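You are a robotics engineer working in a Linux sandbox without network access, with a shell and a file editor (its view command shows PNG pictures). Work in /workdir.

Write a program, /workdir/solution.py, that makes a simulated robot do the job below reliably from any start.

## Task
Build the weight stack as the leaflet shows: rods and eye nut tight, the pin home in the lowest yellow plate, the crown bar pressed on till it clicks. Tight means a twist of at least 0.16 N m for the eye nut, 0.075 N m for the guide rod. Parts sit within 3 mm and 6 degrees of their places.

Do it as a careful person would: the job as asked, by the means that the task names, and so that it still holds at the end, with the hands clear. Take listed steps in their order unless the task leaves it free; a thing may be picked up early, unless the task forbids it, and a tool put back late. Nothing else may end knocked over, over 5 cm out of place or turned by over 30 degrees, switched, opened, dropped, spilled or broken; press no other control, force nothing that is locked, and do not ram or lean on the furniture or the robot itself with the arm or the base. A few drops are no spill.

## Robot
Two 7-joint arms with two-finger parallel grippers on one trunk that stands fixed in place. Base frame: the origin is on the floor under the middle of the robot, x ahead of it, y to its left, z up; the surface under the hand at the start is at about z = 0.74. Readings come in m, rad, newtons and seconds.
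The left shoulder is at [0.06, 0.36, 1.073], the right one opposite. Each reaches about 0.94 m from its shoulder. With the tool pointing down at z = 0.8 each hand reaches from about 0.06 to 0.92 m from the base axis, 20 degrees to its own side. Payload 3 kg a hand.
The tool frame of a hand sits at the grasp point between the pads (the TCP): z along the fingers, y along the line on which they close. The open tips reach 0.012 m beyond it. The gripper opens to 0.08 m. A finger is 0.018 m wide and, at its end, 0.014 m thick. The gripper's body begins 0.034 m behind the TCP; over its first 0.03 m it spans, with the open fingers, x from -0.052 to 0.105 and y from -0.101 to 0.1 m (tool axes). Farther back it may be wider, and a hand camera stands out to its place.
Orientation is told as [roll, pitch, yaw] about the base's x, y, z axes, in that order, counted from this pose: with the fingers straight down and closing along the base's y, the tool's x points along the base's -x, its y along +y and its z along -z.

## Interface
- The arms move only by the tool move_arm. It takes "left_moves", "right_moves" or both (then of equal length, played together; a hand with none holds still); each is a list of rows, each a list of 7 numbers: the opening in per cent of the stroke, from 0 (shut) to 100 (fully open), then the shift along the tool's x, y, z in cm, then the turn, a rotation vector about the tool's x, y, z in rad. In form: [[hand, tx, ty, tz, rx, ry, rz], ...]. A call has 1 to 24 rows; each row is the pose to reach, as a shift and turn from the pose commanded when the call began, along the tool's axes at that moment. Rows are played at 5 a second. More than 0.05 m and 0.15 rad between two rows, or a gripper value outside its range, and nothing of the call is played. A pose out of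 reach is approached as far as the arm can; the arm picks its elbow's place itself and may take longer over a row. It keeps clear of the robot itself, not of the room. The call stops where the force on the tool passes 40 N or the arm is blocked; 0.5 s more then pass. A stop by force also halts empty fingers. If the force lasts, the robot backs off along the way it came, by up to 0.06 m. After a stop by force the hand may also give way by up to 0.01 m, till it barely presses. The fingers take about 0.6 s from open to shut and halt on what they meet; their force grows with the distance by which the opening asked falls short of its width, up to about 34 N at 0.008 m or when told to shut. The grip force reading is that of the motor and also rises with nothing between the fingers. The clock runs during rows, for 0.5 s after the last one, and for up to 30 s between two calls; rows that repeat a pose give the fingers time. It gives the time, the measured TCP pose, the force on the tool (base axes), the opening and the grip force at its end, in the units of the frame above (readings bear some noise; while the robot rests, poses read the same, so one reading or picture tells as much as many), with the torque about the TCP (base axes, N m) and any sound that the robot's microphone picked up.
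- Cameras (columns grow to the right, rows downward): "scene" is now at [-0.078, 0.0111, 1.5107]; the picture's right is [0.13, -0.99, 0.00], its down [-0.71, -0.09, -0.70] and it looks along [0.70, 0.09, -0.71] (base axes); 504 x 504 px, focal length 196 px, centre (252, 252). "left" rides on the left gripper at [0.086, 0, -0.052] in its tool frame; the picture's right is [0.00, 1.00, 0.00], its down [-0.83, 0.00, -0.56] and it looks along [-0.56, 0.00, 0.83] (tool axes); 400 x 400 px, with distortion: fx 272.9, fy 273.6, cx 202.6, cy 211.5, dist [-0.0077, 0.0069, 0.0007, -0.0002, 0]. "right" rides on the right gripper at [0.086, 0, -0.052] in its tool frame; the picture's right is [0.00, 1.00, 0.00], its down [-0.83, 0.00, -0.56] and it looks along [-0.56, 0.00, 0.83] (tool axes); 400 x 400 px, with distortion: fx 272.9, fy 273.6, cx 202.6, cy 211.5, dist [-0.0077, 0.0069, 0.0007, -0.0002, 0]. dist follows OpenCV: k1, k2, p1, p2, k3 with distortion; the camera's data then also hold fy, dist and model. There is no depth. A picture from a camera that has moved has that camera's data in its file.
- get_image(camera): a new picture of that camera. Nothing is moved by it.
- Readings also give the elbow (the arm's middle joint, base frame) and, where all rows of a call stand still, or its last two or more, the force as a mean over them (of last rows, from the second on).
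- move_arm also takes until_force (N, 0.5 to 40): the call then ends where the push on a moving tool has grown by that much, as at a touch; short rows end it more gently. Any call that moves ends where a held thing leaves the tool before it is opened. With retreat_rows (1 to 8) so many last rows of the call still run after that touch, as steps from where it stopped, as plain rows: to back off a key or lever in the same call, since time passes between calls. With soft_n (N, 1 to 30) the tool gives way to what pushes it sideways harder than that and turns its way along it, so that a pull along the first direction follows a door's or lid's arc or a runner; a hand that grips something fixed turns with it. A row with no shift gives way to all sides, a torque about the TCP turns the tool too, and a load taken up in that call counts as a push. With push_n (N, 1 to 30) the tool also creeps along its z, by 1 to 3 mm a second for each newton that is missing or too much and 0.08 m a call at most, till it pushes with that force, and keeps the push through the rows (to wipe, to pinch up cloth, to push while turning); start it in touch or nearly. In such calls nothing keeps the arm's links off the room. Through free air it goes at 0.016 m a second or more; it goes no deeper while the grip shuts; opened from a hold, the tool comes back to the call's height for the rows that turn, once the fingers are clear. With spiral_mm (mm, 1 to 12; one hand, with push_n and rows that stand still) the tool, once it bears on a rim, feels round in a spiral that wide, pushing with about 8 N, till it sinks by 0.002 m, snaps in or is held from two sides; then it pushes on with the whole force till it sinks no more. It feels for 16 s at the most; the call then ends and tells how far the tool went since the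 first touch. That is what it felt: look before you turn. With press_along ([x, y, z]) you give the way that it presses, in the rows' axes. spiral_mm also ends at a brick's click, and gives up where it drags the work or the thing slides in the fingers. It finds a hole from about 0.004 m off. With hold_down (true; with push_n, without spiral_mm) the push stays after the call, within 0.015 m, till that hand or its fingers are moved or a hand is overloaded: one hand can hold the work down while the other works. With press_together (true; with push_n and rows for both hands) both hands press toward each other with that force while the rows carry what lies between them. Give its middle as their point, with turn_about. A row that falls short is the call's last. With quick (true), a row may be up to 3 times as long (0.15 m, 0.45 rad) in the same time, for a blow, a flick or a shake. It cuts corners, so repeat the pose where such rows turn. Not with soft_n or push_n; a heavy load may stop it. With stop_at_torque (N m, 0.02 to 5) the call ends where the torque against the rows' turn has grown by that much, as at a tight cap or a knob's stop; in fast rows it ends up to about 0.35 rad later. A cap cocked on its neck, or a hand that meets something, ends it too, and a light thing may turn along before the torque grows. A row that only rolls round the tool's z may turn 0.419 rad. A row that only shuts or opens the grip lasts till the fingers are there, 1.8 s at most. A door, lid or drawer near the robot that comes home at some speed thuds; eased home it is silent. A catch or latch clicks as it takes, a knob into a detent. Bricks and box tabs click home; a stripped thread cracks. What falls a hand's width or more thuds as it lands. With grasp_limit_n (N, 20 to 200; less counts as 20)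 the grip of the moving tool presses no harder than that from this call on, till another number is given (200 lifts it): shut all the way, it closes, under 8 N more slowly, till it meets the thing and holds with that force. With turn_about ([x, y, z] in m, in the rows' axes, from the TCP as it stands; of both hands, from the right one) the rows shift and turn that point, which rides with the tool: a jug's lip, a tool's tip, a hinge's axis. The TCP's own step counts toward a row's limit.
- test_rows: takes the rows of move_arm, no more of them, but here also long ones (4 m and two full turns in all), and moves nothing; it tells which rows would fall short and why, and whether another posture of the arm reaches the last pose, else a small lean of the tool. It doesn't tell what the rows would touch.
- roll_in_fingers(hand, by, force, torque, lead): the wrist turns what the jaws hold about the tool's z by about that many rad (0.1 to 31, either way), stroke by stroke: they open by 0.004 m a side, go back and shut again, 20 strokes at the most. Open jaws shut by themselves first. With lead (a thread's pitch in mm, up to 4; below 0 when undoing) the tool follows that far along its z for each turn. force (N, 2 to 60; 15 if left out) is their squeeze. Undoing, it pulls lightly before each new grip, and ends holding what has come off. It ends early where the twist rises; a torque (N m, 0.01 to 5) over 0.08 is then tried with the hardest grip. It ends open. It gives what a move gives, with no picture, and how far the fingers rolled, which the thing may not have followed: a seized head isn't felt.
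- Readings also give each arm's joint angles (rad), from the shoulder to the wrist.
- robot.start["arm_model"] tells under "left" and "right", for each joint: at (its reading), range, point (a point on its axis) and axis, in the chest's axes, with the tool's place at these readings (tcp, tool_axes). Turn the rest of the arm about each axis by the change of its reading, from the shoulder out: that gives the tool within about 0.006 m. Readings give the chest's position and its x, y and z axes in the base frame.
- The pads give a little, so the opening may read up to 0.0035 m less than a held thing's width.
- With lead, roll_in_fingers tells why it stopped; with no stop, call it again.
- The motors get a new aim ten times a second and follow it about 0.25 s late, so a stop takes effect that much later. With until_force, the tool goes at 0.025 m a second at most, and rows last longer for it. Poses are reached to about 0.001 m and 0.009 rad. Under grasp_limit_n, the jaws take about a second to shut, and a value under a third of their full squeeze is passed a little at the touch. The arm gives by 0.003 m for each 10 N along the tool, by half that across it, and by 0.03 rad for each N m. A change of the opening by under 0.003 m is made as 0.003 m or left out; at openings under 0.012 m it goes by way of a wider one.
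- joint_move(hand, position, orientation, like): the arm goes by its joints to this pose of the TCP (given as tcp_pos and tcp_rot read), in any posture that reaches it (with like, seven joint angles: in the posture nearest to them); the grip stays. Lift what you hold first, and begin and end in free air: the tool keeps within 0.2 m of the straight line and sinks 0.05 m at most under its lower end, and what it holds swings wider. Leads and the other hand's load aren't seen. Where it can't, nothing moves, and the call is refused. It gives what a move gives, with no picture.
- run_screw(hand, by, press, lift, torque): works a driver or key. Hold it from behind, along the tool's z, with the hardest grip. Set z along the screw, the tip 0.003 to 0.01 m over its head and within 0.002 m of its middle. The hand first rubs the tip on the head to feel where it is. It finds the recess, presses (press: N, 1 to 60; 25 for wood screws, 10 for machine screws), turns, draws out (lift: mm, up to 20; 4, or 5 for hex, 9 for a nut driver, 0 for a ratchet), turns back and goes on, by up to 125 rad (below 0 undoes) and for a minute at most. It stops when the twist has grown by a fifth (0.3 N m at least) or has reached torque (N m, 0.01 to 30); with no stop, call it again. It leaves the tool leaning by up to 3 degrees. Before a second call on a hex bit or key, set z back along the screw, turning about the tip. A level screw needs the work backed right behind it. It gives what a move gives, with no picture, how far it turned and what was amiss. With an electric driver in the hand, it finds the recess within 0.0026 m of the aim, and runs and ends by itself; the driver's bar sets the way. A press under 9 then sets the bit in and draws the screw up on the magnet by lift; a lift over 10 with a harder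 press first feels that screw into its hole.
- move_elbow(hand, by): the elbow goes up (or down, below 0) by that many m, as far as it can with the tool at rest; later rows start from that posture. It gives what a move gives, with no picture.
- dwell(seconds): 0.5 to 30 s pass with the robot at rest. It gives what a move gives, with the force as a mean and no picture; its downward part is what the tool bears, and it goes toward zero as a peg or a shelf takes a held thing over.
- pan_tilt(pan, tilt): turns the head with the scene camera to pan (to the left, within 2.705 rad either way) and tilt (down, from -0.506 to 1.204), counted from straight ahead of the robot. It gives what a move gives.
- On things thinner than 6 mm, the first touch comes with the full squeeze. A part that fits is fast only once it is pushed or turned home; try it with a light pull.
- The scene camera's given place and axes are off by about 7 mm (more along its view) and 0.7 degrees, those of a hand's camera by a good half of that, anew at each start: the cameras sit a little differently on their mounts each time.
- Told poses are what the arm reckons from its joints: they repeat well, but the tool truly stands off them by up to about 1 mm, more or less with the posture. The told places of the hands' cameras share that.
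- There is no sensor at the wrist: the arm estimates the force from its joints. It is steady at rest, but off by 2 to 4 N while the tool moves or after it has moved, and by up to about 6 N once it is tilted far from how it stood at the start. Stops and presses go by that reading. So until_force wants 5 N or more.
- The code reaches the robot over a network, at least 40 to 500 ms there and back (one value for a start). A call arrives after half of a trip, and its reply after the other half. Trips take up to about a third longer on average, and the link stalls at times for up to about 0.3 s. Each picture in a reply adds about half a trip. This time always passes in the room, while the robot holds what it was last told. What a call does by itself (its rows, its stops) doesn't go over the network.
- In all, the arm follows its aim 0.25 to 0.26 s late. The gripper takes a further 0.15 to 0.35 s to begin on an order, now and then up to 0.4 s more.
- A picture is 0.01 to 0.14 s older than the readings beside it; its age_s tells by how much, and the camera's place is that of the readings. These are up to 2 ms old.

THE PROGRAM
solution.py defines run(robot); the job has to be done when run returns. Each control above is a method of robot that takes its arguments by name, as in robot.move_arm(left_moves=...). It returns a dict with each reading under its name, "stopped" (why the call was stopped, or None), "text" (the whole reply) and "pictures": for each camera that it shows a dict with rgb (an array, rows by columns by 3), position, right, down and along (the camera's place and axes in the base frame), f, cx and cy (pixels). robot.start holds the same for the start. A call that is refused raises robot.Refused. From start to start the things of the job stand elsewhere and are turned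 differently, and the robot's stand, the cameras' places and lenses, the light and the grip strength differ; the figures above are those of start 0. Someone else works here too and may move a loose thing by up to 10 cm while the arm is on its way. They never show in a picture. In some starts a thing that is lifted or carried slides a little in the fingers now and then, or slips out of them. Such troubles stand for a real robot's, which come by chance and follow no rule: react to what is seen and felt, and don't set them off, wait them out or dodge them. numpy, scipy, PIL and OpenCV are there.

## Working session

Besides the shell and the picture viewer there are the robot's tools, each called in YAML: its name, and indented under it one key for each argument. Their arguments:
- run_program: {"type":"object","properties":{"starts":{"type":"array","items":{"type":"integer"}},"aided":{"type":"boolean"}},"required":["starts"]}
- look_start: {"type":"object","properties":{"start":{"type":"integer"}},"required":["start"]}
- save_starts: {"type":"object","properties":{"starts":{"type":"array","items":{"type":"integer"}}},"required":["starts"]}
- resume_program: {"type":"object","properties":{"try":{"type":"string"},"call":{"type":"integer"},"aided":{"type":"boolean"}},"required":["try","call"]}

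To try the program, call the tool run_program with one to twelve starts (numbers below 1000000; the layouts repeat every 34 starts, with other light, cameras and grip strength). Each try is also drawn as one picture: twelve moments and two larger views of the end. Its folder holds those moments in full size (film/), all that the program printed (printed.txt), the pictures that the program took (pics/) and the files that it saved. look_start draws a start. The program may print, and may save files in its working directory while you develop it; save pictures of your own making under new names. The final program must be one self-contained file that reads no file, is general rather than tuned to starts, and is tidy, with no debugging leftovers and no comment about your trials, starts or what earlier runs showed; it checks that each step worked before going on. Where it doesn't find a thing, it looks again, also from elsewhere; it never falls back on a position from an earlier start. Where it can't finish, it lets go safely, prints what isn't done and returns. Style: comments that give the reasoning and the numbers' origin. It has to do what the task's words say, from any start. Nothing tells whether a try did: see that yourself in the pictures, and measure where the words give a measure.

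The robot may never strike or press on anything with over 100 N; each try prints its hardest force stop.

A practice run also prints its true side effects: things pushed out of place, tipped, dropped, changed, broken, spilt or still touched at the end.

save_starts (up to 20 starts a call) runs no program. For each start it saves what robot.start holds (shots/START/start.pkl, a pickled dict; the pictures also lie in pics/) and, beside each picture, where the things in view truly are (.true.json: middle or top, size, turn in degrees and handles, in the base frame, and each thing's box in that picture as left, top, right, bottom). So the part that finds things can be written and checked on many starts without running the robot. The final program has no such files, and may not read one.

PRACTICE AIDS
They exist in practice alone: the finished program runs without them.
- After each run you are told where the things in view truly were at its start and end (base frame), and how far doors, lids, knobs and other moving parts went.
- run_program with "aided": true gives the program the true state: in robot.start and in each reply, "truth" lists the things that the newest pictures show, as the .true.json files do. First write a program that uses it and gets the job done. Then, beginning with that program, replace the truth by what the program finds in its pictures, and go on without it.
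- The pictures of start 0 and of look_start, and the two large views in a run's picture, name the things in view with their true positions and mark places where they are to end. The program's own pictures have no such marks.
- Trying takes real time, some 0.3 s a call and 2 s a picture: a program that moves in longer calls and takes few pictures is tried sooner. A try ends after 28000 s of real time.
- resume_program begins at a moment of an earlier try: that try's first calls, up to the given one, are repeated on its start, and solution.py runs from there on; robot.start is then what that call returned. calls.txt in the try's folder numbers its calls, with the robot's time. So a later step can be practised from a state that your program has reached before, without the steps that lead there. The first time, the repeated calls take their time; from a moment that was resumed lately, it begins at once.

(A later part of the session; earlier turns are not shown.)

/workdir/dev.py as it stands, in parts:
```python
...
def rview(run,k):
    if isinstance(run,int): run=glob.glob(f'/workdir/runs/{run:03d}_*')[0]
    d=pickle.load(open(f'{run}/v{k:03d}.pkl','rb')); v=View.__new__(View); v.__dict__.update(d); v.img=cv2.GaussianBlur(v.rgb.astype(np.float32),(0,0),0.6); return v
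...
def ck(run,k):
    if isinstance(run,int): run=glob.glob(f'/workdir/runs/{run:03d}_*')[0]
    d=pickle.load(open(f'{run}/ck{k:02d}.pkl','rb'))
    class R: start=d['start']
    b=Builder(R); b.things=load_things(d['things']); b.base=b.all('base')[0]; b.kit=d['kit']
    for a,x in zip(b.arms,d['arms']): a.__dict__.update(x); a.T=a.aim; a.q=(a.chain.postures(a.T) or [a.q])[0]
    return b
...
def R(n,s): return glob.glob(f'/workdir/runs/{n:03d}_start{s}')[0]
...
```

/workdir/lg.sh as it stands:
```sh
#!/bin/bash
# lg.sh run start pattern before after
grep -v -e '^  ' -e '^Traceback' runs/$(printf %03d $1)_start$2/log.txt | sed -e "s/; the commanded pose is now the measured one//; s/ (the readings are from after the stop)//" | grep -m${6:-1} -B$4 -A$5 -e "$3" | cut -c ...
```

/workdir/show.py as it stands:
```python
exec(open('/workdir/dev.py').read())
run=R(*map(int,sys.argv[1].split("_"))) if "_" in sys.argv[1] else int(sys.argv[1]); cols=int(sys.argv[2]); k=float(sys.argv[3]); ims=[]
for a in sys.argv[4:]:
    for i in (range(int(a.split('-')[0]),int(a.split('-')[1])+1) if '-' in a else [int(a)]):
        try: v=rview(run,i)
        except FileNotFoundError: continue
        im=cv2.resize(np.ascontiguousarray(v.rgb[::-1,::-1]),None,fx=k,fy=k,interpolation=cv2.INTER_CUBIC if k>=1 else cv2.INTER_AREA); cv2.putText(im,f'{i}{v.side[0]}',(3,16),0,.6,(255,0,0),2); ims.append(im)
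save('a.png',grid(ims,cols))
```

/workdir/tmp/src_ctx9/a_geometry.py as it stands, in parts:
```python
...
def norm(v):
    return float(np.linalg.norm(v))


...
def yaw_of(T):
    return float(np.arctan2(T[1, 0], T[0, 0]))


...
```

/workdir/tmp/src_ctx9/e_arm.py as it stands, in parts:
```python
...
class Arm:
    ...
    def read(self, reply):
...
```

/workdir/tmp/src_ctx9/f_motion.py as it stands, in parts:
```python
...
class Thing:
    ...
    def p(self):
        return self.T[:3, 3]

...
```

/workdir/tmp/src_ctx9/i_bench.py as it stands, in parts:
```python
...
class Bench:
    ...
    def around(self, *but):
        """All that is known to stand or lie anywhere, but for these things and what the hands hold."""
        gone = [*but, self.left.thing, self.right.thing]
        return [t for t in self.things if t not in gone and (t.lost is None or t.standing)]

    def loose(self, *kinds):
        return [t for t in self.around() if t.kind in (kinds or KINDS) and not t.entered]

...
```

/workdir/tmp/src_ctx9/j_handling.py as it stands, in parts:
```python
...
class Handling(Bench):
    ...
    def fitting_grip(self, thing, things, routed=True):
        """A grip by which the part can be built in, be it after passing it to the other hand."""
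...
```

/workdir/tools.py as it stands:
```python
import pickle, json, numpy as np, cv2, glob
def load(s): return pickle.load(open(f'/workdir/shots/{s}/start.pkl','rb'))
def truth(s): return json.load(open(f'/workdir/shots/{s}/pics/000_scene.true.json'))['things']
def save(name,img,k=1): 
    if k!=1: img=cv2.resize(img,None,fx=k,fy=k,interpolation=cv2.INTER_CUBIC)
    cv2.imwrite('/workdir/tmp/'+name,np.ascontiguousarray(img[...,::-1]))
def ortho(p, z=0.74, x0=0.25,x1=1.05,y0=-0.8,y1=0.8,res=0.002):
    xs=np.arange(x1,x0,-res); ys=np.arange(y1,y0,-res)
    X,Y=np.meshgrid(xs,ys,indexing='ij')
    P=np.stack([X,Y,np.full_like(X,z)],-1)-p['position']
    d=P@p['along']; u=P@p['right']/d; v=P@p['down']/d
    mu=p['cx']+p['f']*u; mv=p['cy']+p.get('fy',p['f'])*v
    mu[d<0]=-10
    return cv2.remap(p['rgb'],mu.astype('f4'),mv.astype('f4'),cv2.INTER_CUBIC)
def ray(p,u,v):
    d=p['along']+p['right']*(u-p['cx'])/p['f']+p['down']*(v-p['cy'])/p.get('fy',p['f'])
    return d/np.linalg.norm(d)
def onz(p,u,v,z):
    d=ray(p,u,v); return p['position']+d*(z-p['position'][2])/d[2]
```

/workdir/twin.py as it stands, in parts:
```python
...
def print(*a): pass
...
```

View /workdir/tmp/a.png

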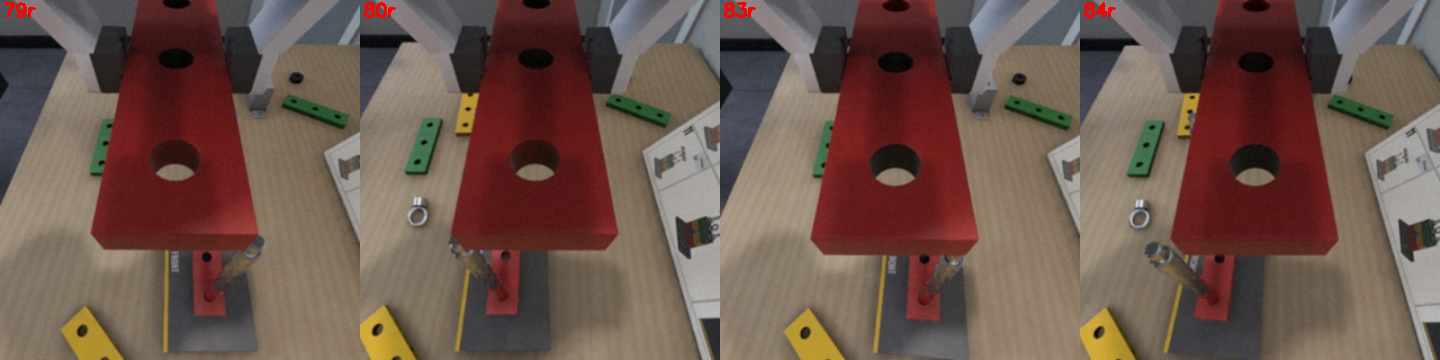

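```bash
cd /workdir && ls runs/038_start30 | grep -v '^v\|^ck' ; sed -n '406,426p' runs/038_start30/calls.txt | cut -c1-150; python3 show.py 38_30 3 1.0 78 81 82; python3 - <<'E'
exec(open('/workdir/dev.py').read())
for k in (77,78,81,82): v=rview(R(38,30),k); print(k,v.side,v.T[:3,3],v.T[:3,2],yaw_of(v.T))
E
```

```text
calls.txt
film
film.png
log.txt
pics
printed.txt
solution.py
406 991.9 s move_arm
407 993.6 s move_arm
408 993.7 s get_image
409 994.7 s move_arm
410 995.5 s move_arm
411 999.7 s move_arm
412 1001.3 s move_arm
413 1004.2 s move_arm
414 1004.4 s get_image
415 1005.7 s move_arm
416 1007.0 s move_arm
417 1008.2 s move_arm
418 1009.4 s move_arm
419 1012.1 s move_arm
420 1013.9 s move_arm
421 1015.1 s move_arm
422 1018.2 s move_arm
423 1019.1 s move_arm
424 1019.2 s get_image
425 1020.9 s move_arm
426 1021.0 s get_image
77 right [ 0.5982 -0.2655  0.9464] [ 0.0134  0.0399 -0.9991] -1.9655926535897934
78 right [ 0.6982 -0.2158  0.7919] [-0.0044 -0.0074 -1.    ] -3.0585926535897934
81 left [0.6599 0.1386 0.8177] [-0.0046 -0.9672 -0.254 ] -1.5775926535897933
82 right [ 0.802  -0.1869  0.7918] [-0.0025 -0.0037 -1.    ] -1.0435926535897935
```

View /workdir/tmp/a.png

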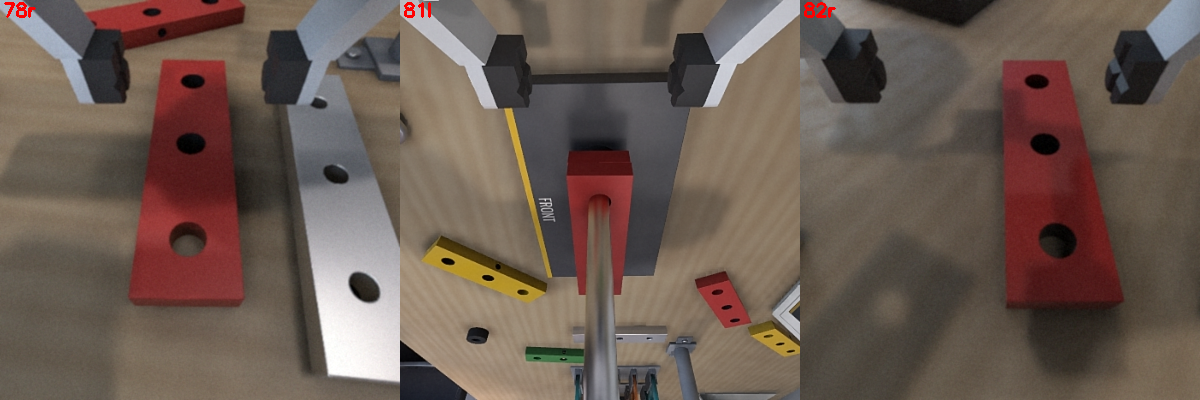

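```bash
cd /workdir && ./lg.sh 38 2 'passed its limit' 7 12 | cut -c1-170; echo; ./lg.sh 38 31 'passed its limit' 9 22 | cut -c1-170
```

```text
[462 1026s v123] regard red 0.9556 90 [-0.609  0.685 -0.115] [-0.0001 -0.0002 -0.0001] [0.0475 0.0526 0.0501] [0.0053 0.0012 0.001 ] 0.9556
[472 1046s v123] helper grip 0.036 32 [-1.6  0.2  2. ]
[476 1057s v123] lowered 0.003699 [-0.3  2.9  1.9]
[479 1060s v124] anchor 0.9492 118 [-0.304 -0.372  0.943] [ 0.0009 -0.0034 -0.0044] [0.0422 0.0909 0.1133]
[479 1060s v124] locate red 1 70 [0.283 0.684 0.014] [ 0.0019 -0.006  -0.0004] [0.2337 0.0535 0.2841] 1
[481 1062s v124] === checkpoint 7 call 481 cpu 36 q3 0.178 -0.639
[481 1062s v124] --- step 5 red
[484 1069s v124]    !! move_arm stops so far: 1, the hardest at 78 N | stopped in row 4 (right hand): the force on the tool passed its limit at 78 N
[484 1069s v124] TROUBLE red right arm: stopped in row 4 (right hand): the force on the tool passed its limit at 78 N
[487 1074s v124] swing home right [ 0.572 -0.096 -0.508 -0.019 -0.382  0.076  0.34 ]
[488 1076s v124]    swung [ 0.0061 -0.0037 -0.009   0.002  -0.0019 -0.0018 -0.0024] [ 0.0002  0.0004 -0.0003]
[488 1076s v124] follow base 0 [0. 0. 0.] 0
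[491 1082s v125] confirm red 1 [-0.18   0.355  0.   ]
[502 1100s v126] regard red 0.989 91 [ 1.372 -0.252  0.003] [ 0.0007 -0.0035  0.0006] [0.0452 0.0498 0.0498] [0.0051 0.0012 0.0009] 0.989
[504 1102s v127] anchor 0.8333 120 [ 0.35  -0.224 -0.543] [0.0001 0.0006 0.0004] [0.443 0.071 0.29 ]
[504 1102s v127] regard red 1 90 [-0.413  0.53  -0.681] [ 0.001  -0.0004  0.0001] [0.0455 0.051  0.0502] [0.0052 0.0012 0.001 ] 1
[514 1122s v127] helper grip 0.036 31.4 [1.  0.2 1.5]
[518 1133s v127] lowered 0.003199 [0.6 1.7 1.8]
[521 1136s v128] anchor 0.9381 113 [-0.102 -0.78   1.132] [ 0.0008 -0.0037 -0.0039] [0.0461 0.0932 0.1319]
[521 1136s v128] locate red 1 63 [-0.0792 -0.2946 -0.2811] [0.0027 0.0011 0.0048] [0.2719 0.0541 0.2863] 1

[114 191s v36]    swung [ 0.0055  0.0016 -0.0047 -0.0005 -0.0049 -0.0037  0.0033] [ 0.0002  0.0009 -0.0001]
[117 198s v37] confirm crown 0.9307 [-0.225   0.1684  0.    ]
[126 214s v37]    !! move_arm stopped in row 10 (left hand): touch
[126 214s v37] put aside crown [ 0.513 -0.15   0.746] 0.7854 -0.0002218 True
[135 228s v40] confirm green 0.9654 [0.44  0.998 0.   ]
[139 233s v40] drag green left [0.85  0.216 0.746] [0.835 0.125 0.746] 0 [ 0.147 -0.027 -0.989]
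[141 237s v40]    !! move_arm stopped in row 5 (left hand): touch
[150 254s v43] found green 0.9447 [0.835 0.125 0.746] [0. 0. 1.]
[158 268s v46] confirm green 0.9421 [0.231 0.362 0.   ]
[166 282s v46]    !! move_arm stops so far: 1, the hardest at 48 N | stopped in row 12 (left hand): the force on the tool passed its limit at 48 N
[166 282s v46] TROUBLE left arm: stopped in row 12 (left hand): the force on the tool passed its limit at 48 N
[176 300s v49] found green 0.9137 [0.751 0.048 0.746] [0. 0. 1.]
[184 318s v52] confirm green 0.9858 [0.099 0.442 0.   ]
[194 338s v52] put aside green [0.438 0.05  0.746] -0.7854 0.0006 True
[198 345s v52] === checkpoint 2 call 198 cpu 25 q3 0.01 -0.182
[198 345s v52] --- step 0 rod
[199 350s v52] swing home right [ 0.556 -0.094 -0.494 -0.015 -0.374  0.069  0.333]
[200 352s v52]    swung [ 0.0055  0.0056 -0.0067 -0.0035 -0.0029  0.0003 -0.0017] [ 0.0002 -0.0004 -0.0001]
[205 359s v54] fixture rod 0.8617 0.8681 [0.352 0.254 0.546] [-0.0001  0.0009  0.0105]
[214 374s v55] regard rod 0.9211 76 [-1.093  0.459  0.912] [0.0006 0.0053 0.    ] [0.786 0.05  0.353] [0.0006 0.0035 0.01  ] 0.9211
[217 377s v56] anchor 0.3468 124 [-1.3 -2.5 -0.2] [-0.0004 -0.0002  0.002 ] [0.227 0.208 0.514]
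[217 377s v56] TROUBLE rod the stack is not seen where it stood
[225 390s v58] follow base 0.9364 [-6.5 -3.2  0. ] -0.06474
[225 390s v58] TROUBLE rod no clear way for the left arm
[232 403s v60] follow base 0.9606 [ 0.1571 -0.2725  0.    ] 0.000363
[232 403s v60] TROUBLE rod no clear way for the left arm
[235 409s v60] swing home right [ 0.385 -0.045 -0.342 -0.005 -0.257  0.028  0.234]
[236 410s v60]    swung [ 0.0075  0.0016 -0.0047  0.0015 -0.0069 -0.0037  0.0093] [-0.      0.0005 -0.0005]
[240 417s v62] follow base 0.9455 [ 0.309 -0.271  0.   ] -9.132e-05
[240 417s v62] TROUBLE rod no clear way for the left arm
[247 430s v64] follow base 0.9364 [ 0.221 -0.382  0.   ] -8.644e-06
[247 430s v64] TROUBLE rod no clear way for the left arm
```

```bash
cd /workdir && grep -h "put aside" runs/038_*/log.txt | awk '{print $(NF-1)}' | sort -g | awk '{a[NR]=$1} END{print NR, a[1], a[int(NR/2)], a[NR-5],a[NR-4],a[NR-3],a[NR-2],a[NR-1], a[NR]}'; cat > tmp/r1.py <<'E'
exec(open('/workdir/dev.py').read())
b=ck(R(38,2),7)
for a in b.arms: a.opening=a.grip; print(a.side,a.aim[:3,3],a.aim[:3,2],a.q)
print([(t.kind,t.p[:2].round(3)) for t in b.things if t.kind in('red','clutter','stand','head')])
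for t in sorted(b.loose('red'),key=lambda t:norm(t.p-b.base.p)):
    g=b.fitting_grip(t,b.around())
    if g: break
print(t.p,g.arm.side,g.T,g.opening)
v=rview(R(38,2),125); print(v.side,v.T)
v=rview(R(38,31),46); print(v.side,v.T,v.opening)
E
python3 tmp/r1.py; sed -n '478,488p' runs/038_start2/calls.txt | tr '\n' ';';  sed -n '158,167p' runs/038_start31/calls.txt | tr '\n' ';'; python3 show.py 38_31 3 1.0 46 47 48
```

```text
78 -0.000399 0.0002 0.001302 0.001451 0.0015 0.0016 0.002627 0.004292
left [0.5603 0.0875 0.8063] [-0.     -0.9664 -0.2571] [0.1253 0.6793 0.0759 2.0962 1.6312 1.2181 0.3757]
right [ 0.5607 -0.0394  1.048 ] [ 0.0019 -0.0051 -1.    ] [ 0.5722  0.1593 -0.0016  1.9252 -0.0058  1.0582 -0.9956]
[('stand', array([ 0.696, -0.395])), ('head', array([ 0.696, -0.395])), ('red', array([0.411, 0.153])), ('red', array([ 0.688, -0.249])), ('red', array([0.8  , 0.296])), ('red', array([ 0.56, -0.04])), ('clutter', array([ 0.888, -0.068])), ('clutter', array([ 0.588, -0.538])), ('clutter', array([ 0.588, -0.657]))]
[0.4111 0.1526 0.746 ] right [[ 0.5915 -0.8063  0.      0.4111]
 [-0.8063 -0.5915  0.      0.1526]
 [ 0.      0.     -1.      0.7545]
 [ 0.      0.      0.      1.    ]] 0.048
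right [[-0.5922  0.8058 -0.003   0.4119]
 [ 0.8058  0.5922 -0.001   0.1515]
 [ 0.001  -0.003  -1.      0.7931]
 [ 0.      0.      0.      1.    ]]
left [[ 0.0871 -0.9962  0.      0.8102]
 [-0.9962 -0.0871  0.      0.1748]
 [ 0.      0.     -1.      0.7892]
 [ 0.      0.      0.      1.    ]] 0.08
478 1060.2 s move_arm;479 1060.2 s get_image;480 1061.1 s move_arm;481 1061.9 s move_arm;482 1066.4 s move_arm;483 1067.8 s move_arm;484 1069.0 s move_arm;485 1069.8 s move_arm;486 1070.5 s move_arm;487 1074.5 s move_arm;488 1076.2 s joint_move;158 268.3 s get_image;159 269.6 s move_arm;160 270.8 s move_arm;161 271.9 s move_arm;162 273.1 s move_arm;163 275.7 s move_arm;164 277.4 s move_arm;165 278.7 s move_arm;166 281.7 s move_arm;167 282.5 s move_arm;
```

View /workdir/tmp/a.png

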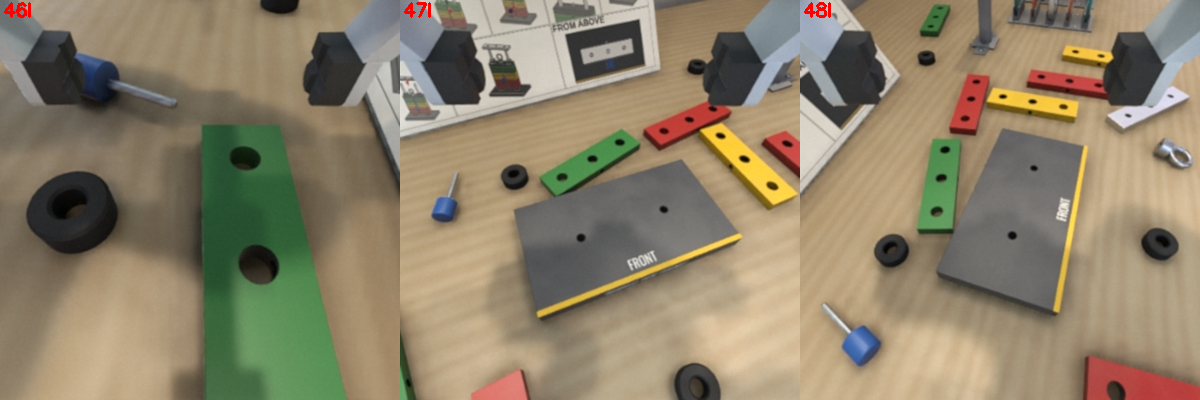

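```bash
cd /workdir && python3 - <<'E'
import glob,re,collections,numpy as np
D=collections.defaultdict(list)
for f in sorted(glob.glob('runs/038_*/log.txt')):
    L=[l.split('] ',1)[-1] for l in open(f).read().split('\n')]; step=''
    for i,b in enumerate(L):
        if b.startswith('--- step'): step=b.split()[-1]; step='plate' if step in('red','yellow','green') else step
        if b.startswith('anchor'):
            k=step+('/locate' if L[i+1].startswith('locate') else '/enter'); D[k].append((float(b.split()[1]),int(b.split()[2])))
        if b.startswith(('regard','locate','confirm','fixture')): D[b.split()[0]+' '+('plate' if b.split()[1] in('red','yellow','green') else b.split()[1])].append((float(b.split()[2]),0))
for k in sorted(D):
    v=sorted(D[k]); print(f'{k:16}',len(v),' '.join('%.2f'%a+('/%d'%c if c else '') for a,c in v[:8]),'med %.2f'%v[len(v)//2][0],int(np.median([c for a,c in v])))
E
grep -h "bad hold" runs/038_*/log.txt | cut -c1-150; ./lg.sh 38 2 'not seen where' 2 0 9 | cut -c1-150 | grep -v '^--'
```

```text
buffer/enter     35 0.55/256 0.70/148 0.72/208 0.75/148 0.76/297 0.76/292 0.77/297 0.78/188 med 0.85 239
buffer/locate    47 0.74/227 0.77/168 0.78/127 0.78/127 0.78/168 0.78/174 0.79/224 0.79/149 med 0.85 168
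confirm buffer   48 0.62 0.63 0.70 0.71 0.74 0.75 0.75 0.76 med 0.91 0
confirm crown    24 0.75 0.78 0.84 0.88 0.89 0.91 0.91 0.91 med 0.93 0
confirm nut      22 0.49 0.50 0.52 0.54 0.54 0.55 0.55 0.57 med 0.61 0
confirm pin      28 0.64 0.64 0.65 0.68 0.68 0.73 0.73 0.75 med 0.78 0
confirm plate    155 0.04 0.05 0.15 0.15 0.60 0.62 0.68 0.71 med 0.97 0
crown/enter      6 0.72/67 0.77/79 0.85/52 0.85/55 0.94/51 0.95/39 med 0.85 53
crown/locate     12 0.82/131 0.84/129 0.86/121 0.89/130 0.89/121 0.90/126 0.91/122 0.92/118 med 0.91 124
fixture head     9 0.46 0.55 0.61 0.68 0.70 0.73 0.81 0.82 med 0.70 0
fixture rod      24 0.80 0.83 0.85 0.86 0.86 0.86 0.86 0.87 med 0.89 0
head/enter       8 0.50/115 0.59/131 0.68/148 0.70/148 0.71/142 0.73/146 0.74/115 0.77/143 med 0.71 142
head/locate      8 0.77/152 0.88/144 0.89/149 0.89/156 0.92/150 0.92/151 0.95/146 0.95/148 med 0.92 149
locate buffer    34 0.62 0.86 0.91 0.95 0.98 0.98 0.98 1.00 med 1.00 0
locate crown     6 0.88 0.89 0.92 0.93 0.95 0.98 med 0.93 0
locate head      8 0.85 0.89 0.95 0.97 0.97 0.97 0.97 0.98 med 0.97 0
locate nut       6 0.71 0.77 0.78 0.84 0.85 0.96 med 0.84 0
locate pin       41 0.92 0.96 0.96 1.00 1.00 1.00 1.00 1.00 med 1.00 0
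locate plate     94 0.95 0.97 0.97 0.98 0.98 0.98 0.98 0.98 med 1.00 0
locate rod       23 0.54 0.68 0.73 0.73 0.75 0.76 0.77 0.78 med 0.82 0
nut/enter        16 0.67/161 0.67/168 0.69/182 0.70/169 0.70/184 0.74/156 0.74/180 0.77/167 med 0.77 165
nut/locate       12 0.84/183 0.84/181 0.84/183 0.85/183 0.85/185 0.86/188 0.86/188 0.86/185 med 0.86 184
pin/enter        16 0.37/726 0.39/228 0.39/727 0.40/212 0.40/727 0.41/229 0.43/245 0.47/234 med 0.48 487
pin/locate       16 0.74/113 0.76/117 0.78/118 0.78/116 0.79/125 0.80/123 0.86/108 0.86/108 med 0.89 117
plate/enter      101 0.00 0.00 0.00 0.00 0.31/45 0.39/49 0.46/72 0.58/138 med 0.79 100
plate/locate     94 0.86/120 0.88/131 0.88/117 0.88/111 0.88/112 0.89/113 0.89/117 0.90/116 med 0.95 112
regard buffer    70 0.55 0.66 0.67 0.71 0.72 0.75 0.75 0.76 med 0.80 0
regard crown     12 0.77 0.84 0.86 0.86 0.87 0.88 0.88 0.88 med 0.88 0
regard head      16 0.74 0.77 0.78 0.78 0.80 0.81 0.82 0.82 med 0.82 0
regard nut       23 0.41 0.44 0.49 0.56 0.58 0.61 0.62 0.62 med 0.64 0
regard pin       8 0.71 0.81 0.88 0.88 0.95 0.96 0.97 0.97 med 0.95 0
regard plate     196 0.56 0.83 0.84 0.85 0.86 0.86 0.86 0.87 med 0.94 0
regard rod       45 0.70 0.70 0.71 0.74 0.76 0.76 0.77 0.78 med 0.85 0
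rod/enter        45 0.35/124 0.72/206 0.73/208 0.74/211 0.75/245 0.75/230 0.76/229 0.77/237 med 0.83 175
rod/locate       23 0.46/247 0.84/247 0.85/247 0.86/247 0.86/248 0.87/247 0.87/247 0.88/247 med 0.91 216
[255 697s v50] bad hold buffer right 0.0244 27.7 [ 0.779 -0.087  0.754]
[285 887s v56] bad hold buffer right 0.024 28.8 [ 0.685 -0.154  0.756]
[310 944s v62] bad hold buffer right 0.024 29 [ 0.684 -0.154  0.756]
[1053 2685s v168] bad hold buffer right 0.0243 29.2 [ 0.817 -0.162  0.754]
[256 784s v50] bad hold buffer right 0.0254 19.6 [ 0.746 -0.07   0.755]
[281 843s v56] bad hold buffer right 0.025 19.4 [ 0.746 -0.07   0.754]
[310 912s v62] bad hold buffer right 0.0273 2 [0.52  0.015 1.062]
[260 762s v52] bad hold buffer left 0.0241 22.5 [0.464 0.083 0.755]
[283 807s v58] bad hold buffer left 0.0241 22 [0.465 0.084 0.755]
[795 1802s v124] bad hold nut right 0.008 31.4 [ 0.491 -0.001  1.037]
[578 1233s v135] regard red 0.8889 81 [ 1.149  0.515 -0.057] [ 0.0011 -0.0012 -0.001 ] [0.0373 0.062  0.0559] [0.0066 0.0018 0.0017] 0.8889
[580 1235s v136] anchor 0 0 [0. 0. 0.] [0. 0. 0.] [inf inf inf]
[580 1235s v136] TROUBLE red the stack is not seen where it stood
[829 1678s v166] regard green 0.9268 82 [1.467 0.423 0.083] [ 0.0029 -0.004   0.0082] [0.0364 0.0592 0.0562] [0.0065 0.0018 0.0017] 0.9268
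[831 1680s v167] anchor 0 0 [0. 0. 0.] [0. 0. 0.] [inf inf inf]
[831 1680s v167] TROUBLE green the stack is not seen where it stood
[851 1712s v169] regard green 0.9136 81 [ 1.209  0.549 -0.278] [ 0.0021 -0.0063  0.005 ] [0.0369 0.061  0.055 ] [0.0065 0.0019 0.0017] 0.9136
[853 1714s v170] anchor 0 0 [0. 0. 0.] [0. 0. 0.] [inf inf inf]
[853 1714s v170] TROUBLE green the stack is not seen where it stood
[873 1746s v172] regard green 0.9136 81 [ 1.5  0.5 -0.2] [ 0.0022 -0.0062  0.0042] [0.0361 0.0621 0.0547] [0.0066 0.0018 0.0017] 0.9136
[875 1748s v173] anchor 0 0 [0. 0. 0.] [0. 0. 0.] [inf inf inf]
[875 1748s v173] TROUBLE green the stack is not seen where it stood
```

```bash
cd /workdir; wc -l src/*.py; ls; cat mk.sh; cat tmp/sub.py; cat tw.sh
```

```text
    84 src/a_geometry.py
   220 src/b_parts.py
   248 src/c_vision.py
   137 src/d_kinematics.py
   194 src/e_arm.py
   157 src/f_motion.py
   398 src/g_finding.py
   199 src/h_planning.py
   312 src/i_bench.py
   264 src/j_handling.py
   213 src/k_fitting.py
   454 src/l_steps.py
  2880 total
__pycache__
dbg.py
dev.py
exp1.py
exp2.py
exp3.py
exp4.py
exp5.py
exp6.py
exp7.py
exp8.py
exp9.py
fix0.pkl
geo0.py
geo1.py
geo2.py
geo3.py
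geo4.py
geo5.py
geo6.py
h0.py
lg.sh
mk.sh
mkexp.sh
mont.py
pics
runs
shots
show.py
sim.py
solution.py
src
start0
tmp
tools.py
tw.sh
twin.py
w0.py
#!/bin/bash
# ./mk.sh [run checkpoint [stop]]  -> dev solution.py
cd /workdir; R=None
if [ -n "$1" ] && [ "$1" != "-" ]; then F=$(ls -d /workdir/runs/$1*/ck$(printf %02d $2).pkl); R="'$F'"; python3 -c "import pickle;d=pickle.load(open('$F','rb'));print('try','$F'.split('/')[3],'call',d['call'],'step',d['step'])"; fi
(cat src/*.py dbg.py; echo "RESUME=$R"; echo "STOP=${3:-99}"; cat extra.py 2>/dev/null) > solution.py; python3 -m py_compile solution.py
def sub(p,*pairs):
    p='/workdir/src/'+p if '/' not in p else p; s=open(p).read()
    for a,b in zip(pairs[::2],pairs[1::2]):
        assert s.count(a)==1,(p,a,s.count(a)); s=s.replace(a,b)
    open(p,'w').write(s)
def cut(p,start,end,new):
    p='/workdir/src/'+p if '/' not in p else p; s=open(p).read(); assert s.count(start)==1,(p,start,s.count(start))
    a=s.index(start); b=s.index(end,a+1) if end else len(s); open(p,'w').write(s[:a]+new+s[b:])
#!/bin/bash
# tw.sh SEED SLIP worlds... -> tmp/tw/WORLD_SEED.txt
export OMP_NUM_THREADS=1 OPENBLAS_NUM_THREADS=1; cd /workdir; mkdir -p tmp/tw; S=$1; P=$2; shift; shift
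printf '%s\n' "$@" | xargs -P ${J:-2} -I{} sh -c "timeout 1500 nice python3 twin.py {} $S $P > tmp/tw/{}_$S.txt 2>&1"
```

```bash
cd /workdir; cat src/a_geometry.py src/b_parts.py
```

```text
import copy
import functools
import heapq
import itertools

import cv2
import numpy as np
from scipy.spatial.transform import Rotation

# ----------------------------------------------------------------------------------------------
# Poses are 4 x 4 matrices. Lengths are metres, angles radians.
# ----------------------------------------------------------------------------------------------
MM = 0.001
EX, EY, EZ = np.eye(3)
DOWN = np.diag([-1.0, 1.0, -1.0])  # the tool's axes at roll = pitch = yaw = 0


def pose(p=(0, 0, 0), R=None):
    T = np.eye(4)
    T[:3, 3] = p
    if R is not None:
        T[:3, :3] = R
    return T


def rot(vector):
    return cv2.Rodrigues(np.array(vector, float))[0]


def rotvec(R):
    return Rotation.from_matrix(R[:3, :3]).as_rotvec()


def shift(x=0.0, y=0.0, z=0.0):
    return pose((x, y, z))


def turn(x=0.0, y=0.0, z=0.0):
    return pose(R=rot((x, y, z)))


def inv(T):
    return pose(-T[:3, :3].T @ T[:3, 3], T[:3, :3].T)


def apply(T, points):
    return np.asarray(points, float) @ T[:3, :3].T + T[:3, 3]


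def unit(v):
    v = np.asarray(v, float)
    return v / np.maximum(np.linalg.norm(v, axis=-1, keepdims=True), 1e-12)


def norm(v):
    return float(np.linalg.norm(v))


def wrap(angle, period=2 * np.pi):
    return (angle + period / 2) % period - period / 2


def flat(x, y, z, yaw=0.0):
    return pose((x, y, z), rot(yaw * EZ))


def yaw_of(T):
    return float(np.arctan2(T[1, 0], T[0, 0]))


def frame(p, z, x_hint):
    """The pose at p with the given z axis and its x axis as near to x_hint as may be."""
    z = unit(z)
    y = unit(np.cross(z, x_hint))
    return pose(p, np.column_stack([np.cross(y, z), y, z]))


def tool_pose(p, yaw=0.0, pitch=0.0, roll=0.0):
    return pose(p, rot(yaw * EZ) @ rot(pitch * EY) @ rot(roll * EX) @ DOWN)


def nudge(T, d):
    """T moved by d[:3] and turned by d[3:], both in its own axes."""
    return T @ pose(d[:3], rot(d[3:]))
# ----------------------------------------------------------------------------------------------
# The parts. Sizes were measured by fitting these models to pictures from several sides.
# ----------------------------------------------------------------------------------------------
class Solid:
    """A convex box or cylinder (about its z) in a part's frame: hides edges, and is an obstacle."""

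    def __init__(self, T, half, round_=False):
        self.T, self.half, self.round = T, np.array(half, float), round_

    def moved(self, T):
        return Solid(T @ self.T, self.half, self.round)

    def distance(self, points):
        q = np.abs(apply(inv(self.T), points))
        if self.round:
            d = np.stack([np.hypot(q[..., 0], q[..., 1]) - self.half[0], q[..., 2] - self.half[2]], -1)
        else:
            d = q - self.half
        return np.linalg.norm(np.maximum(d, 0), axis=-1) + np.minimum(d.max(-1), 0)

    def hides(self, eye, points, grow):
        """Whether the sight lines from eye to the points pass through the solid grown by `grow`."""
        back = inv(self.T)
        o = apply(back, eye)
        d = apply(back, points) - o
        d[np.abs(d) < 1e-9] = 1e-9
        half = self.half + grow
        a, b = (-half - o) / d, (half - o) / d
        near, far = np.minimum(a, b).max(-1), np.maximum(a, b).min(-1)
        if self.round:
            A, B = (d[:, :2] ** 2).sum(-1), d[:, :2] @ o[:2]
            disc = B * B - A * (o[:2] @ o[:2] - half[0] ** 2)
            root = np.sqrt(np.maximum(disc, 0))
            near = np.maximum(near, (-B - root) / A)
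            far = np.where(disc > 0, np.minimum(far, (-B + root) / A), -1)
        return (far > np.maximum(near, 0)) & (near < 1)


def box(size, centre=(0, 0, 0)):
    return Solid(pose(centre), np.array(size) / 2)


def cylinder(radius, z0, z1, x=0.0, y=0.0):
    return Solid(shift(x, y, (z0 + z1) / 2), (radius, radius, abs(z1 - z0) / 2), True)


# An edge list is an array of rows: point (3), tangent (3), weight.
def line(a, b, n, weight=1.0):
    a, b = np.array(a, float), np.array(b, float)
    t = (np.arange(n)[:, None] + 0.5) / n
    return np.hstack([a + (b - a) * t, np.tile(unit(b - a), (n, 1)), np.full((n, 1), weight)])


def circle(centre, radius, n, u=EX, v=EY, weight=1.0):
    a = (np.arange(n)[:, None] + 0.5) * 2 * np.pi / n
    return np.hstack([centre + radius * (np.cos(a) * u + np.sin(a) * v),
                      np.cos(a) * v - np.sin(a) * u, np.full((n, 1), weight)])


def box_edges(size, eye, step, weight=1.0):
    """Edges of the faces turned to the eye; a face seen nearly edge-on gives no clean second edge."""
    half = np.array(size) / 2
    out = []
    for k in range(3):
        i, j = (k + 1) % 3, (k + 2) % 3
        for si, sj in itertools.product((-1, 1), repeat=2):
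            a = np.zeros(3)
            a[i], a[j] = si * half[i], sj * half[j]
            sight = unit(eye - a)
            facing = np.array([si * sight[i], sj * sight[j]])
            if facing.max() > 0.1 and size[k] > 1.5 * step:
                e = np.eye(3)[k] * (half[k] - 1.5 * MM)
                out.append(line(a - e, a + e, int(size[k] / step), weight))
    return out


def outline(radius, z0, z1, eye, n, weight=1.0):
    """The two straight outline edges of a cylinder about z."""
    far = max(np.hypot(eye[0], eye[1]), radius * 1.01)
    mid, half = np.arctan2(eye[1], eye[0]), np.arccos(radius / far)
    sides = [radius * np.array([np.cos(a), np.sin(a), 0]) for a in (mid - half, mid + half)]
    return [line(s + z0 * EZ, s + z1 * EZ, n, weight) for s in sides]


def rim(radius, z, eye, n, side, weight=1.0):
    """The arc of a cylinder's end rim (side +1: its upper end) that lies on the outline."""
    c = circle(z * EZ, radius, n, weight=weight)
    wall_seen = (c[:, :2] * (eye[:2] - c[:, :2])).sum(-1) > 0
    end_seen = side * (eye[2] - z) > 0
    return c[wall_seen != end_seen]


class Bar:
    """A flat bar with holes through it, x along its length; the origin is its middle."""

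    def __init__(self, size, holes, cross_hole=None, step=5 * MM):
        self.size, self.holes, self.cross_hole, self.step = np.array(size), holes, cross_hole, step
        self.solids = [box(size)]

    def edges(self, eye):
        out = box_edges(self.size, eye, self.step)
        top = np.sign(eye[2]) * self.size[2] / 2
        if abs(eye[2]) - abs(top) > 0.2 * norm(eye):
            out += [circle((x, 0, top), r, 20) for x, r in self.holes]
        side = np.sign(eye[1]) * self.size[1] / 2
        if self.cross_hole and abs(eye[1]) - abs(side) > 0.4 * norm(eye):
            out.append(circle((0, side, 0), self.cross_hole, 12, EX, EZ))
        return np.vstack(out) if out else np.zeros((0, 7))


class Base(Bar):
    """The foot plate: x along the line of the rods, the yellow FRONT stripe on its -y side."""

    def edges(self, eye):
        y, z = STRIPE - self.size[1] / 2, self.size[2] / 2
        return np.vstack([super().edges(eye), line((-0.095, y, z), (0.095, y, z), 20)])


class Turned:
    """A part turned about its z, from (radius, z0, z1) steps, each end chamfered or not."""

    def __init__(self, steps, rims, faces=(), step=3 * MM):
        self.steps, self.rims, self.faces, self.step = steps, rims, faces, step
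        self.solids = [cylinder(*s) for s in steps]

    def edges(self, eye):
        out = []
        for radius, z0, z1 in self.steps:
            n = int(np.clip((z1 - z0) / self.step, 3, 30))
            out += outline(radius, z0 + 1.5 * MM, z1 - 1.5 * MM, eye, n)
        out += [rim(r, z, eye, n, side) for r, z, side, n in self.rims]
        out += [circle(z * EZ, r, n, weight=w) for r, z, side, n, w in self.faces
                if side * (eye[2] - z) > 0.2 * norm(eye - z * EZ)]
        return np.vstack(out)


PITCH = 45 * MM  # from the stack's middle to each guide rod
STRIPE = 5 * MM
BASE = Base((0.200, 0.110, 0.018), [(-PITCH, 4.2 * MM), (PITCH, 4.2 * MM)], step=8 * MM)
PLATE = Bar((0.130, 0.036, 0.012), [(-PITCH, 6.4 * MM), (0, 6.4 * MM), (PITCH, 6.4 * MM)], 3 * MM)
CROWN = Bar((0.140, 0.032, 0.012), [(-PITCH, 4.45 * MM), (0, 4.9 * MM), (PITCH, 4.45 * MM)])
# The rod's origin is its top: spigot, shaft, threaded stud.
ROD_LENGTH = 0.243
ROD = Turned([(4 * MM, -0.012, 0), (6 * MM, -0.232, -0.012), (4 * MM, -ROD_LENGTH, -0.232)],
             [(3.3 * MM, 0, 1, 16), (5.4 * MM, -0.0122, 1, 20), (5.8 * MM, -0.232, -1, 20), (2.9 * MM, -ROD_LENGTH, -1, 12)],
             step=2.5 * MM)
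ROD_TOP = Turned([(4 * MM, -0.012, 0), (6 * MM, -0.06, -0.012)], ROD.rims[:2], step=2 * MM)
BUFFER = Turned([(0.015, -0.007, 0.007)], [(0.0145, 0.0062, 1, 40), (0.0145, -0.0062, -1, 40)],
                [(6.4 * MM, 0.0066, 1, 20, 0.7), (6.4 * MM, -0.0066, -1, 20, 0.7)])


class Group:
    """Several of the shapes above, each at its place in one part's frame."""

    def __init__(self, *members):
        self.members = members
        self.solids = [s.moved(T) for shape, T in members for s in shape.solids]

    def edges(self, eye):
        out = []
        for shape, T in self.members:
            e = shape.edges(apply(inv(T), eye))
            out.append(np.hstack([apply(T, e[:, :3]), e[:, 3:6] @ T[:3, :3].T, e[:, 6:]]))
        return np.vstack(out)


class Ring:
    """A ring of round wire in its frame's x-z plane."""

    def __init__(self, radius, wire):
        self.radius, self.wire = radius, wire
        self.solids = []

    def edges(self, eye):
        c = circle(np.zeros(3), self.radius, 32, EX, EZ)
        c = c[c[:, 2] > -0.7 * self.radius]  # the foot of the ring runs into the collar
        aside = self.wire * unit(np.cross(c[:, 3:6], eye - c[:, :3]))
        return np.vstack([np.hstack([c[:, :3] + s * aside, c[:, 3:]]) for s in (-1, 1)])


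HERE = np.eye(4)
# The head plate's origin is the middle of its plate; the stud stands on it, the stem hangs from it.
HEAD = Group((Bar((0.130, 0.036, 0.014), [(-PITCH, 6.4 * MM), (PITCH, 6.4 * MM)]), HERE),
             (Turned([(4 * MM, 0.007, 0.019)], [(3.3 * MM, 0.019, 1, 12)]), HERE),
             (Turned([(6 * MM, -0.131, -0.007)], []), HERE))
# The two fixtures stand with their origins on the table.
STAND = Group((Turned([(0.0115, 0.02, 0.129)], []), HERE))
STAND.solids += [box((0.044, 0.044, 0.014), (0, 0, 0.007)), box((0.084, 0.024, 0.008), (0, 0, 0.004))]
HOLDER = Group((Bar((0.100, 0.036, 0.060), [(-0.030, 7 * MM), (0.030, 7 * MM)]), shift(z=0.03)))
HOLDER.solids.append(box((0.140, 0.024, 0.008), (0, 0, 0.004)))
RACKED = [shift(x=x, z=0.255) for x in (-0.030, 0.030)]  # where the rods stand in their holder
PERCHED = shift(z=0.136)  # where the head plate rests in its stand
# Tipped by 64.5 degrees it stands on one end and the tip of its stem, and a hand can let go of it.
TRIPOD = shift(z=0.0617) @ turn(y=np.radians(64.5))
FULL_STAND = Group((STAND, HERE), (HEAD, PERCHED))
FULL_HOLDER = Group((HOLDER, HERE), *[(ROD, T) for T in RACKED])
# The pin's frame is as it lies, like the bars': z up, x from the middle of its knob to its tip.
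PIN_TIP = 0.051
PIN = Group((Turned([(0.0105, -0.011, 0.011), (2.4 * MM, 0.011, PIN_TIP)],
                    [(0.0102, 0.011, 1, 24), (0.0102, -0.011, -1, 24)]), turn(y=np.pi / 2)))
# The nut's origin is the middle of its collar, z toward the ring, y square to the ring's plane.
COLLAR, RING_AT = 0.007, 0.023
NUT = Group((Turned([(0.010, -COLLAR, COLLAR)], [(9.7 * MM, -COLLAR, -1, 24)], [(4 * MM, -COLLAR, -1, 12, 1.0)]), HERE),
            (Ring(0.013, 3 * MM), shift(z=RING_AT)))
# The polished ring is full of false edges; the collar alone tells better how the nut hangs.
NUT_COLLAR = Turned([(0.0102, -COLLAR, COLLAR)], [(9.9 * MM, -COLLAR, -1, 32)], [(9.9 * MM, COLLAR, 1, 32, 1.0)], 1.5 * MM)
NUT.bulk = NUT.solids + [box((0.032, 0.006, 0.032), (0, 0, RING_AT))]
# It stands on its collar, or lies on collar and ring, tipped by 104 degrees.
NUT_RESTS = [shift(z=COLLAR), shift(z=0.0114) @ turn(x=np.radians(104))]

# Where the leaflet puts each part, in the base plate's frame.
ROD_PLACES = [shift(x, 0, 0.241) for x in (PITCH, -PITCH)]
LOW_BUFFERS = [shift(x, 0, 0.016) for x in (PITCH, -PITCH)]
COLOURS = ["red"] * 4 + ["yellow"] * 3 + ["green"] * 3
PLATE_PLACES = [shift(z=0.029 + 0.012 * k) for k in range(10)]
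HEAD_PLACE = shift(z=0.150)
PIN_PLACE = PLATE_PLACES[COLOURS.index("yellow")] @ shift(y=-0.029) @ turn(z=np.pi / 2)
NUT_PLACE = shift(z=0.157 + COLLAR)
HIGH_BUFFERS = [shift(x, 0, 0.164) for x in (PITCH, -PITCH)]
CROWN_PLACE = shift(z=0.235)
```

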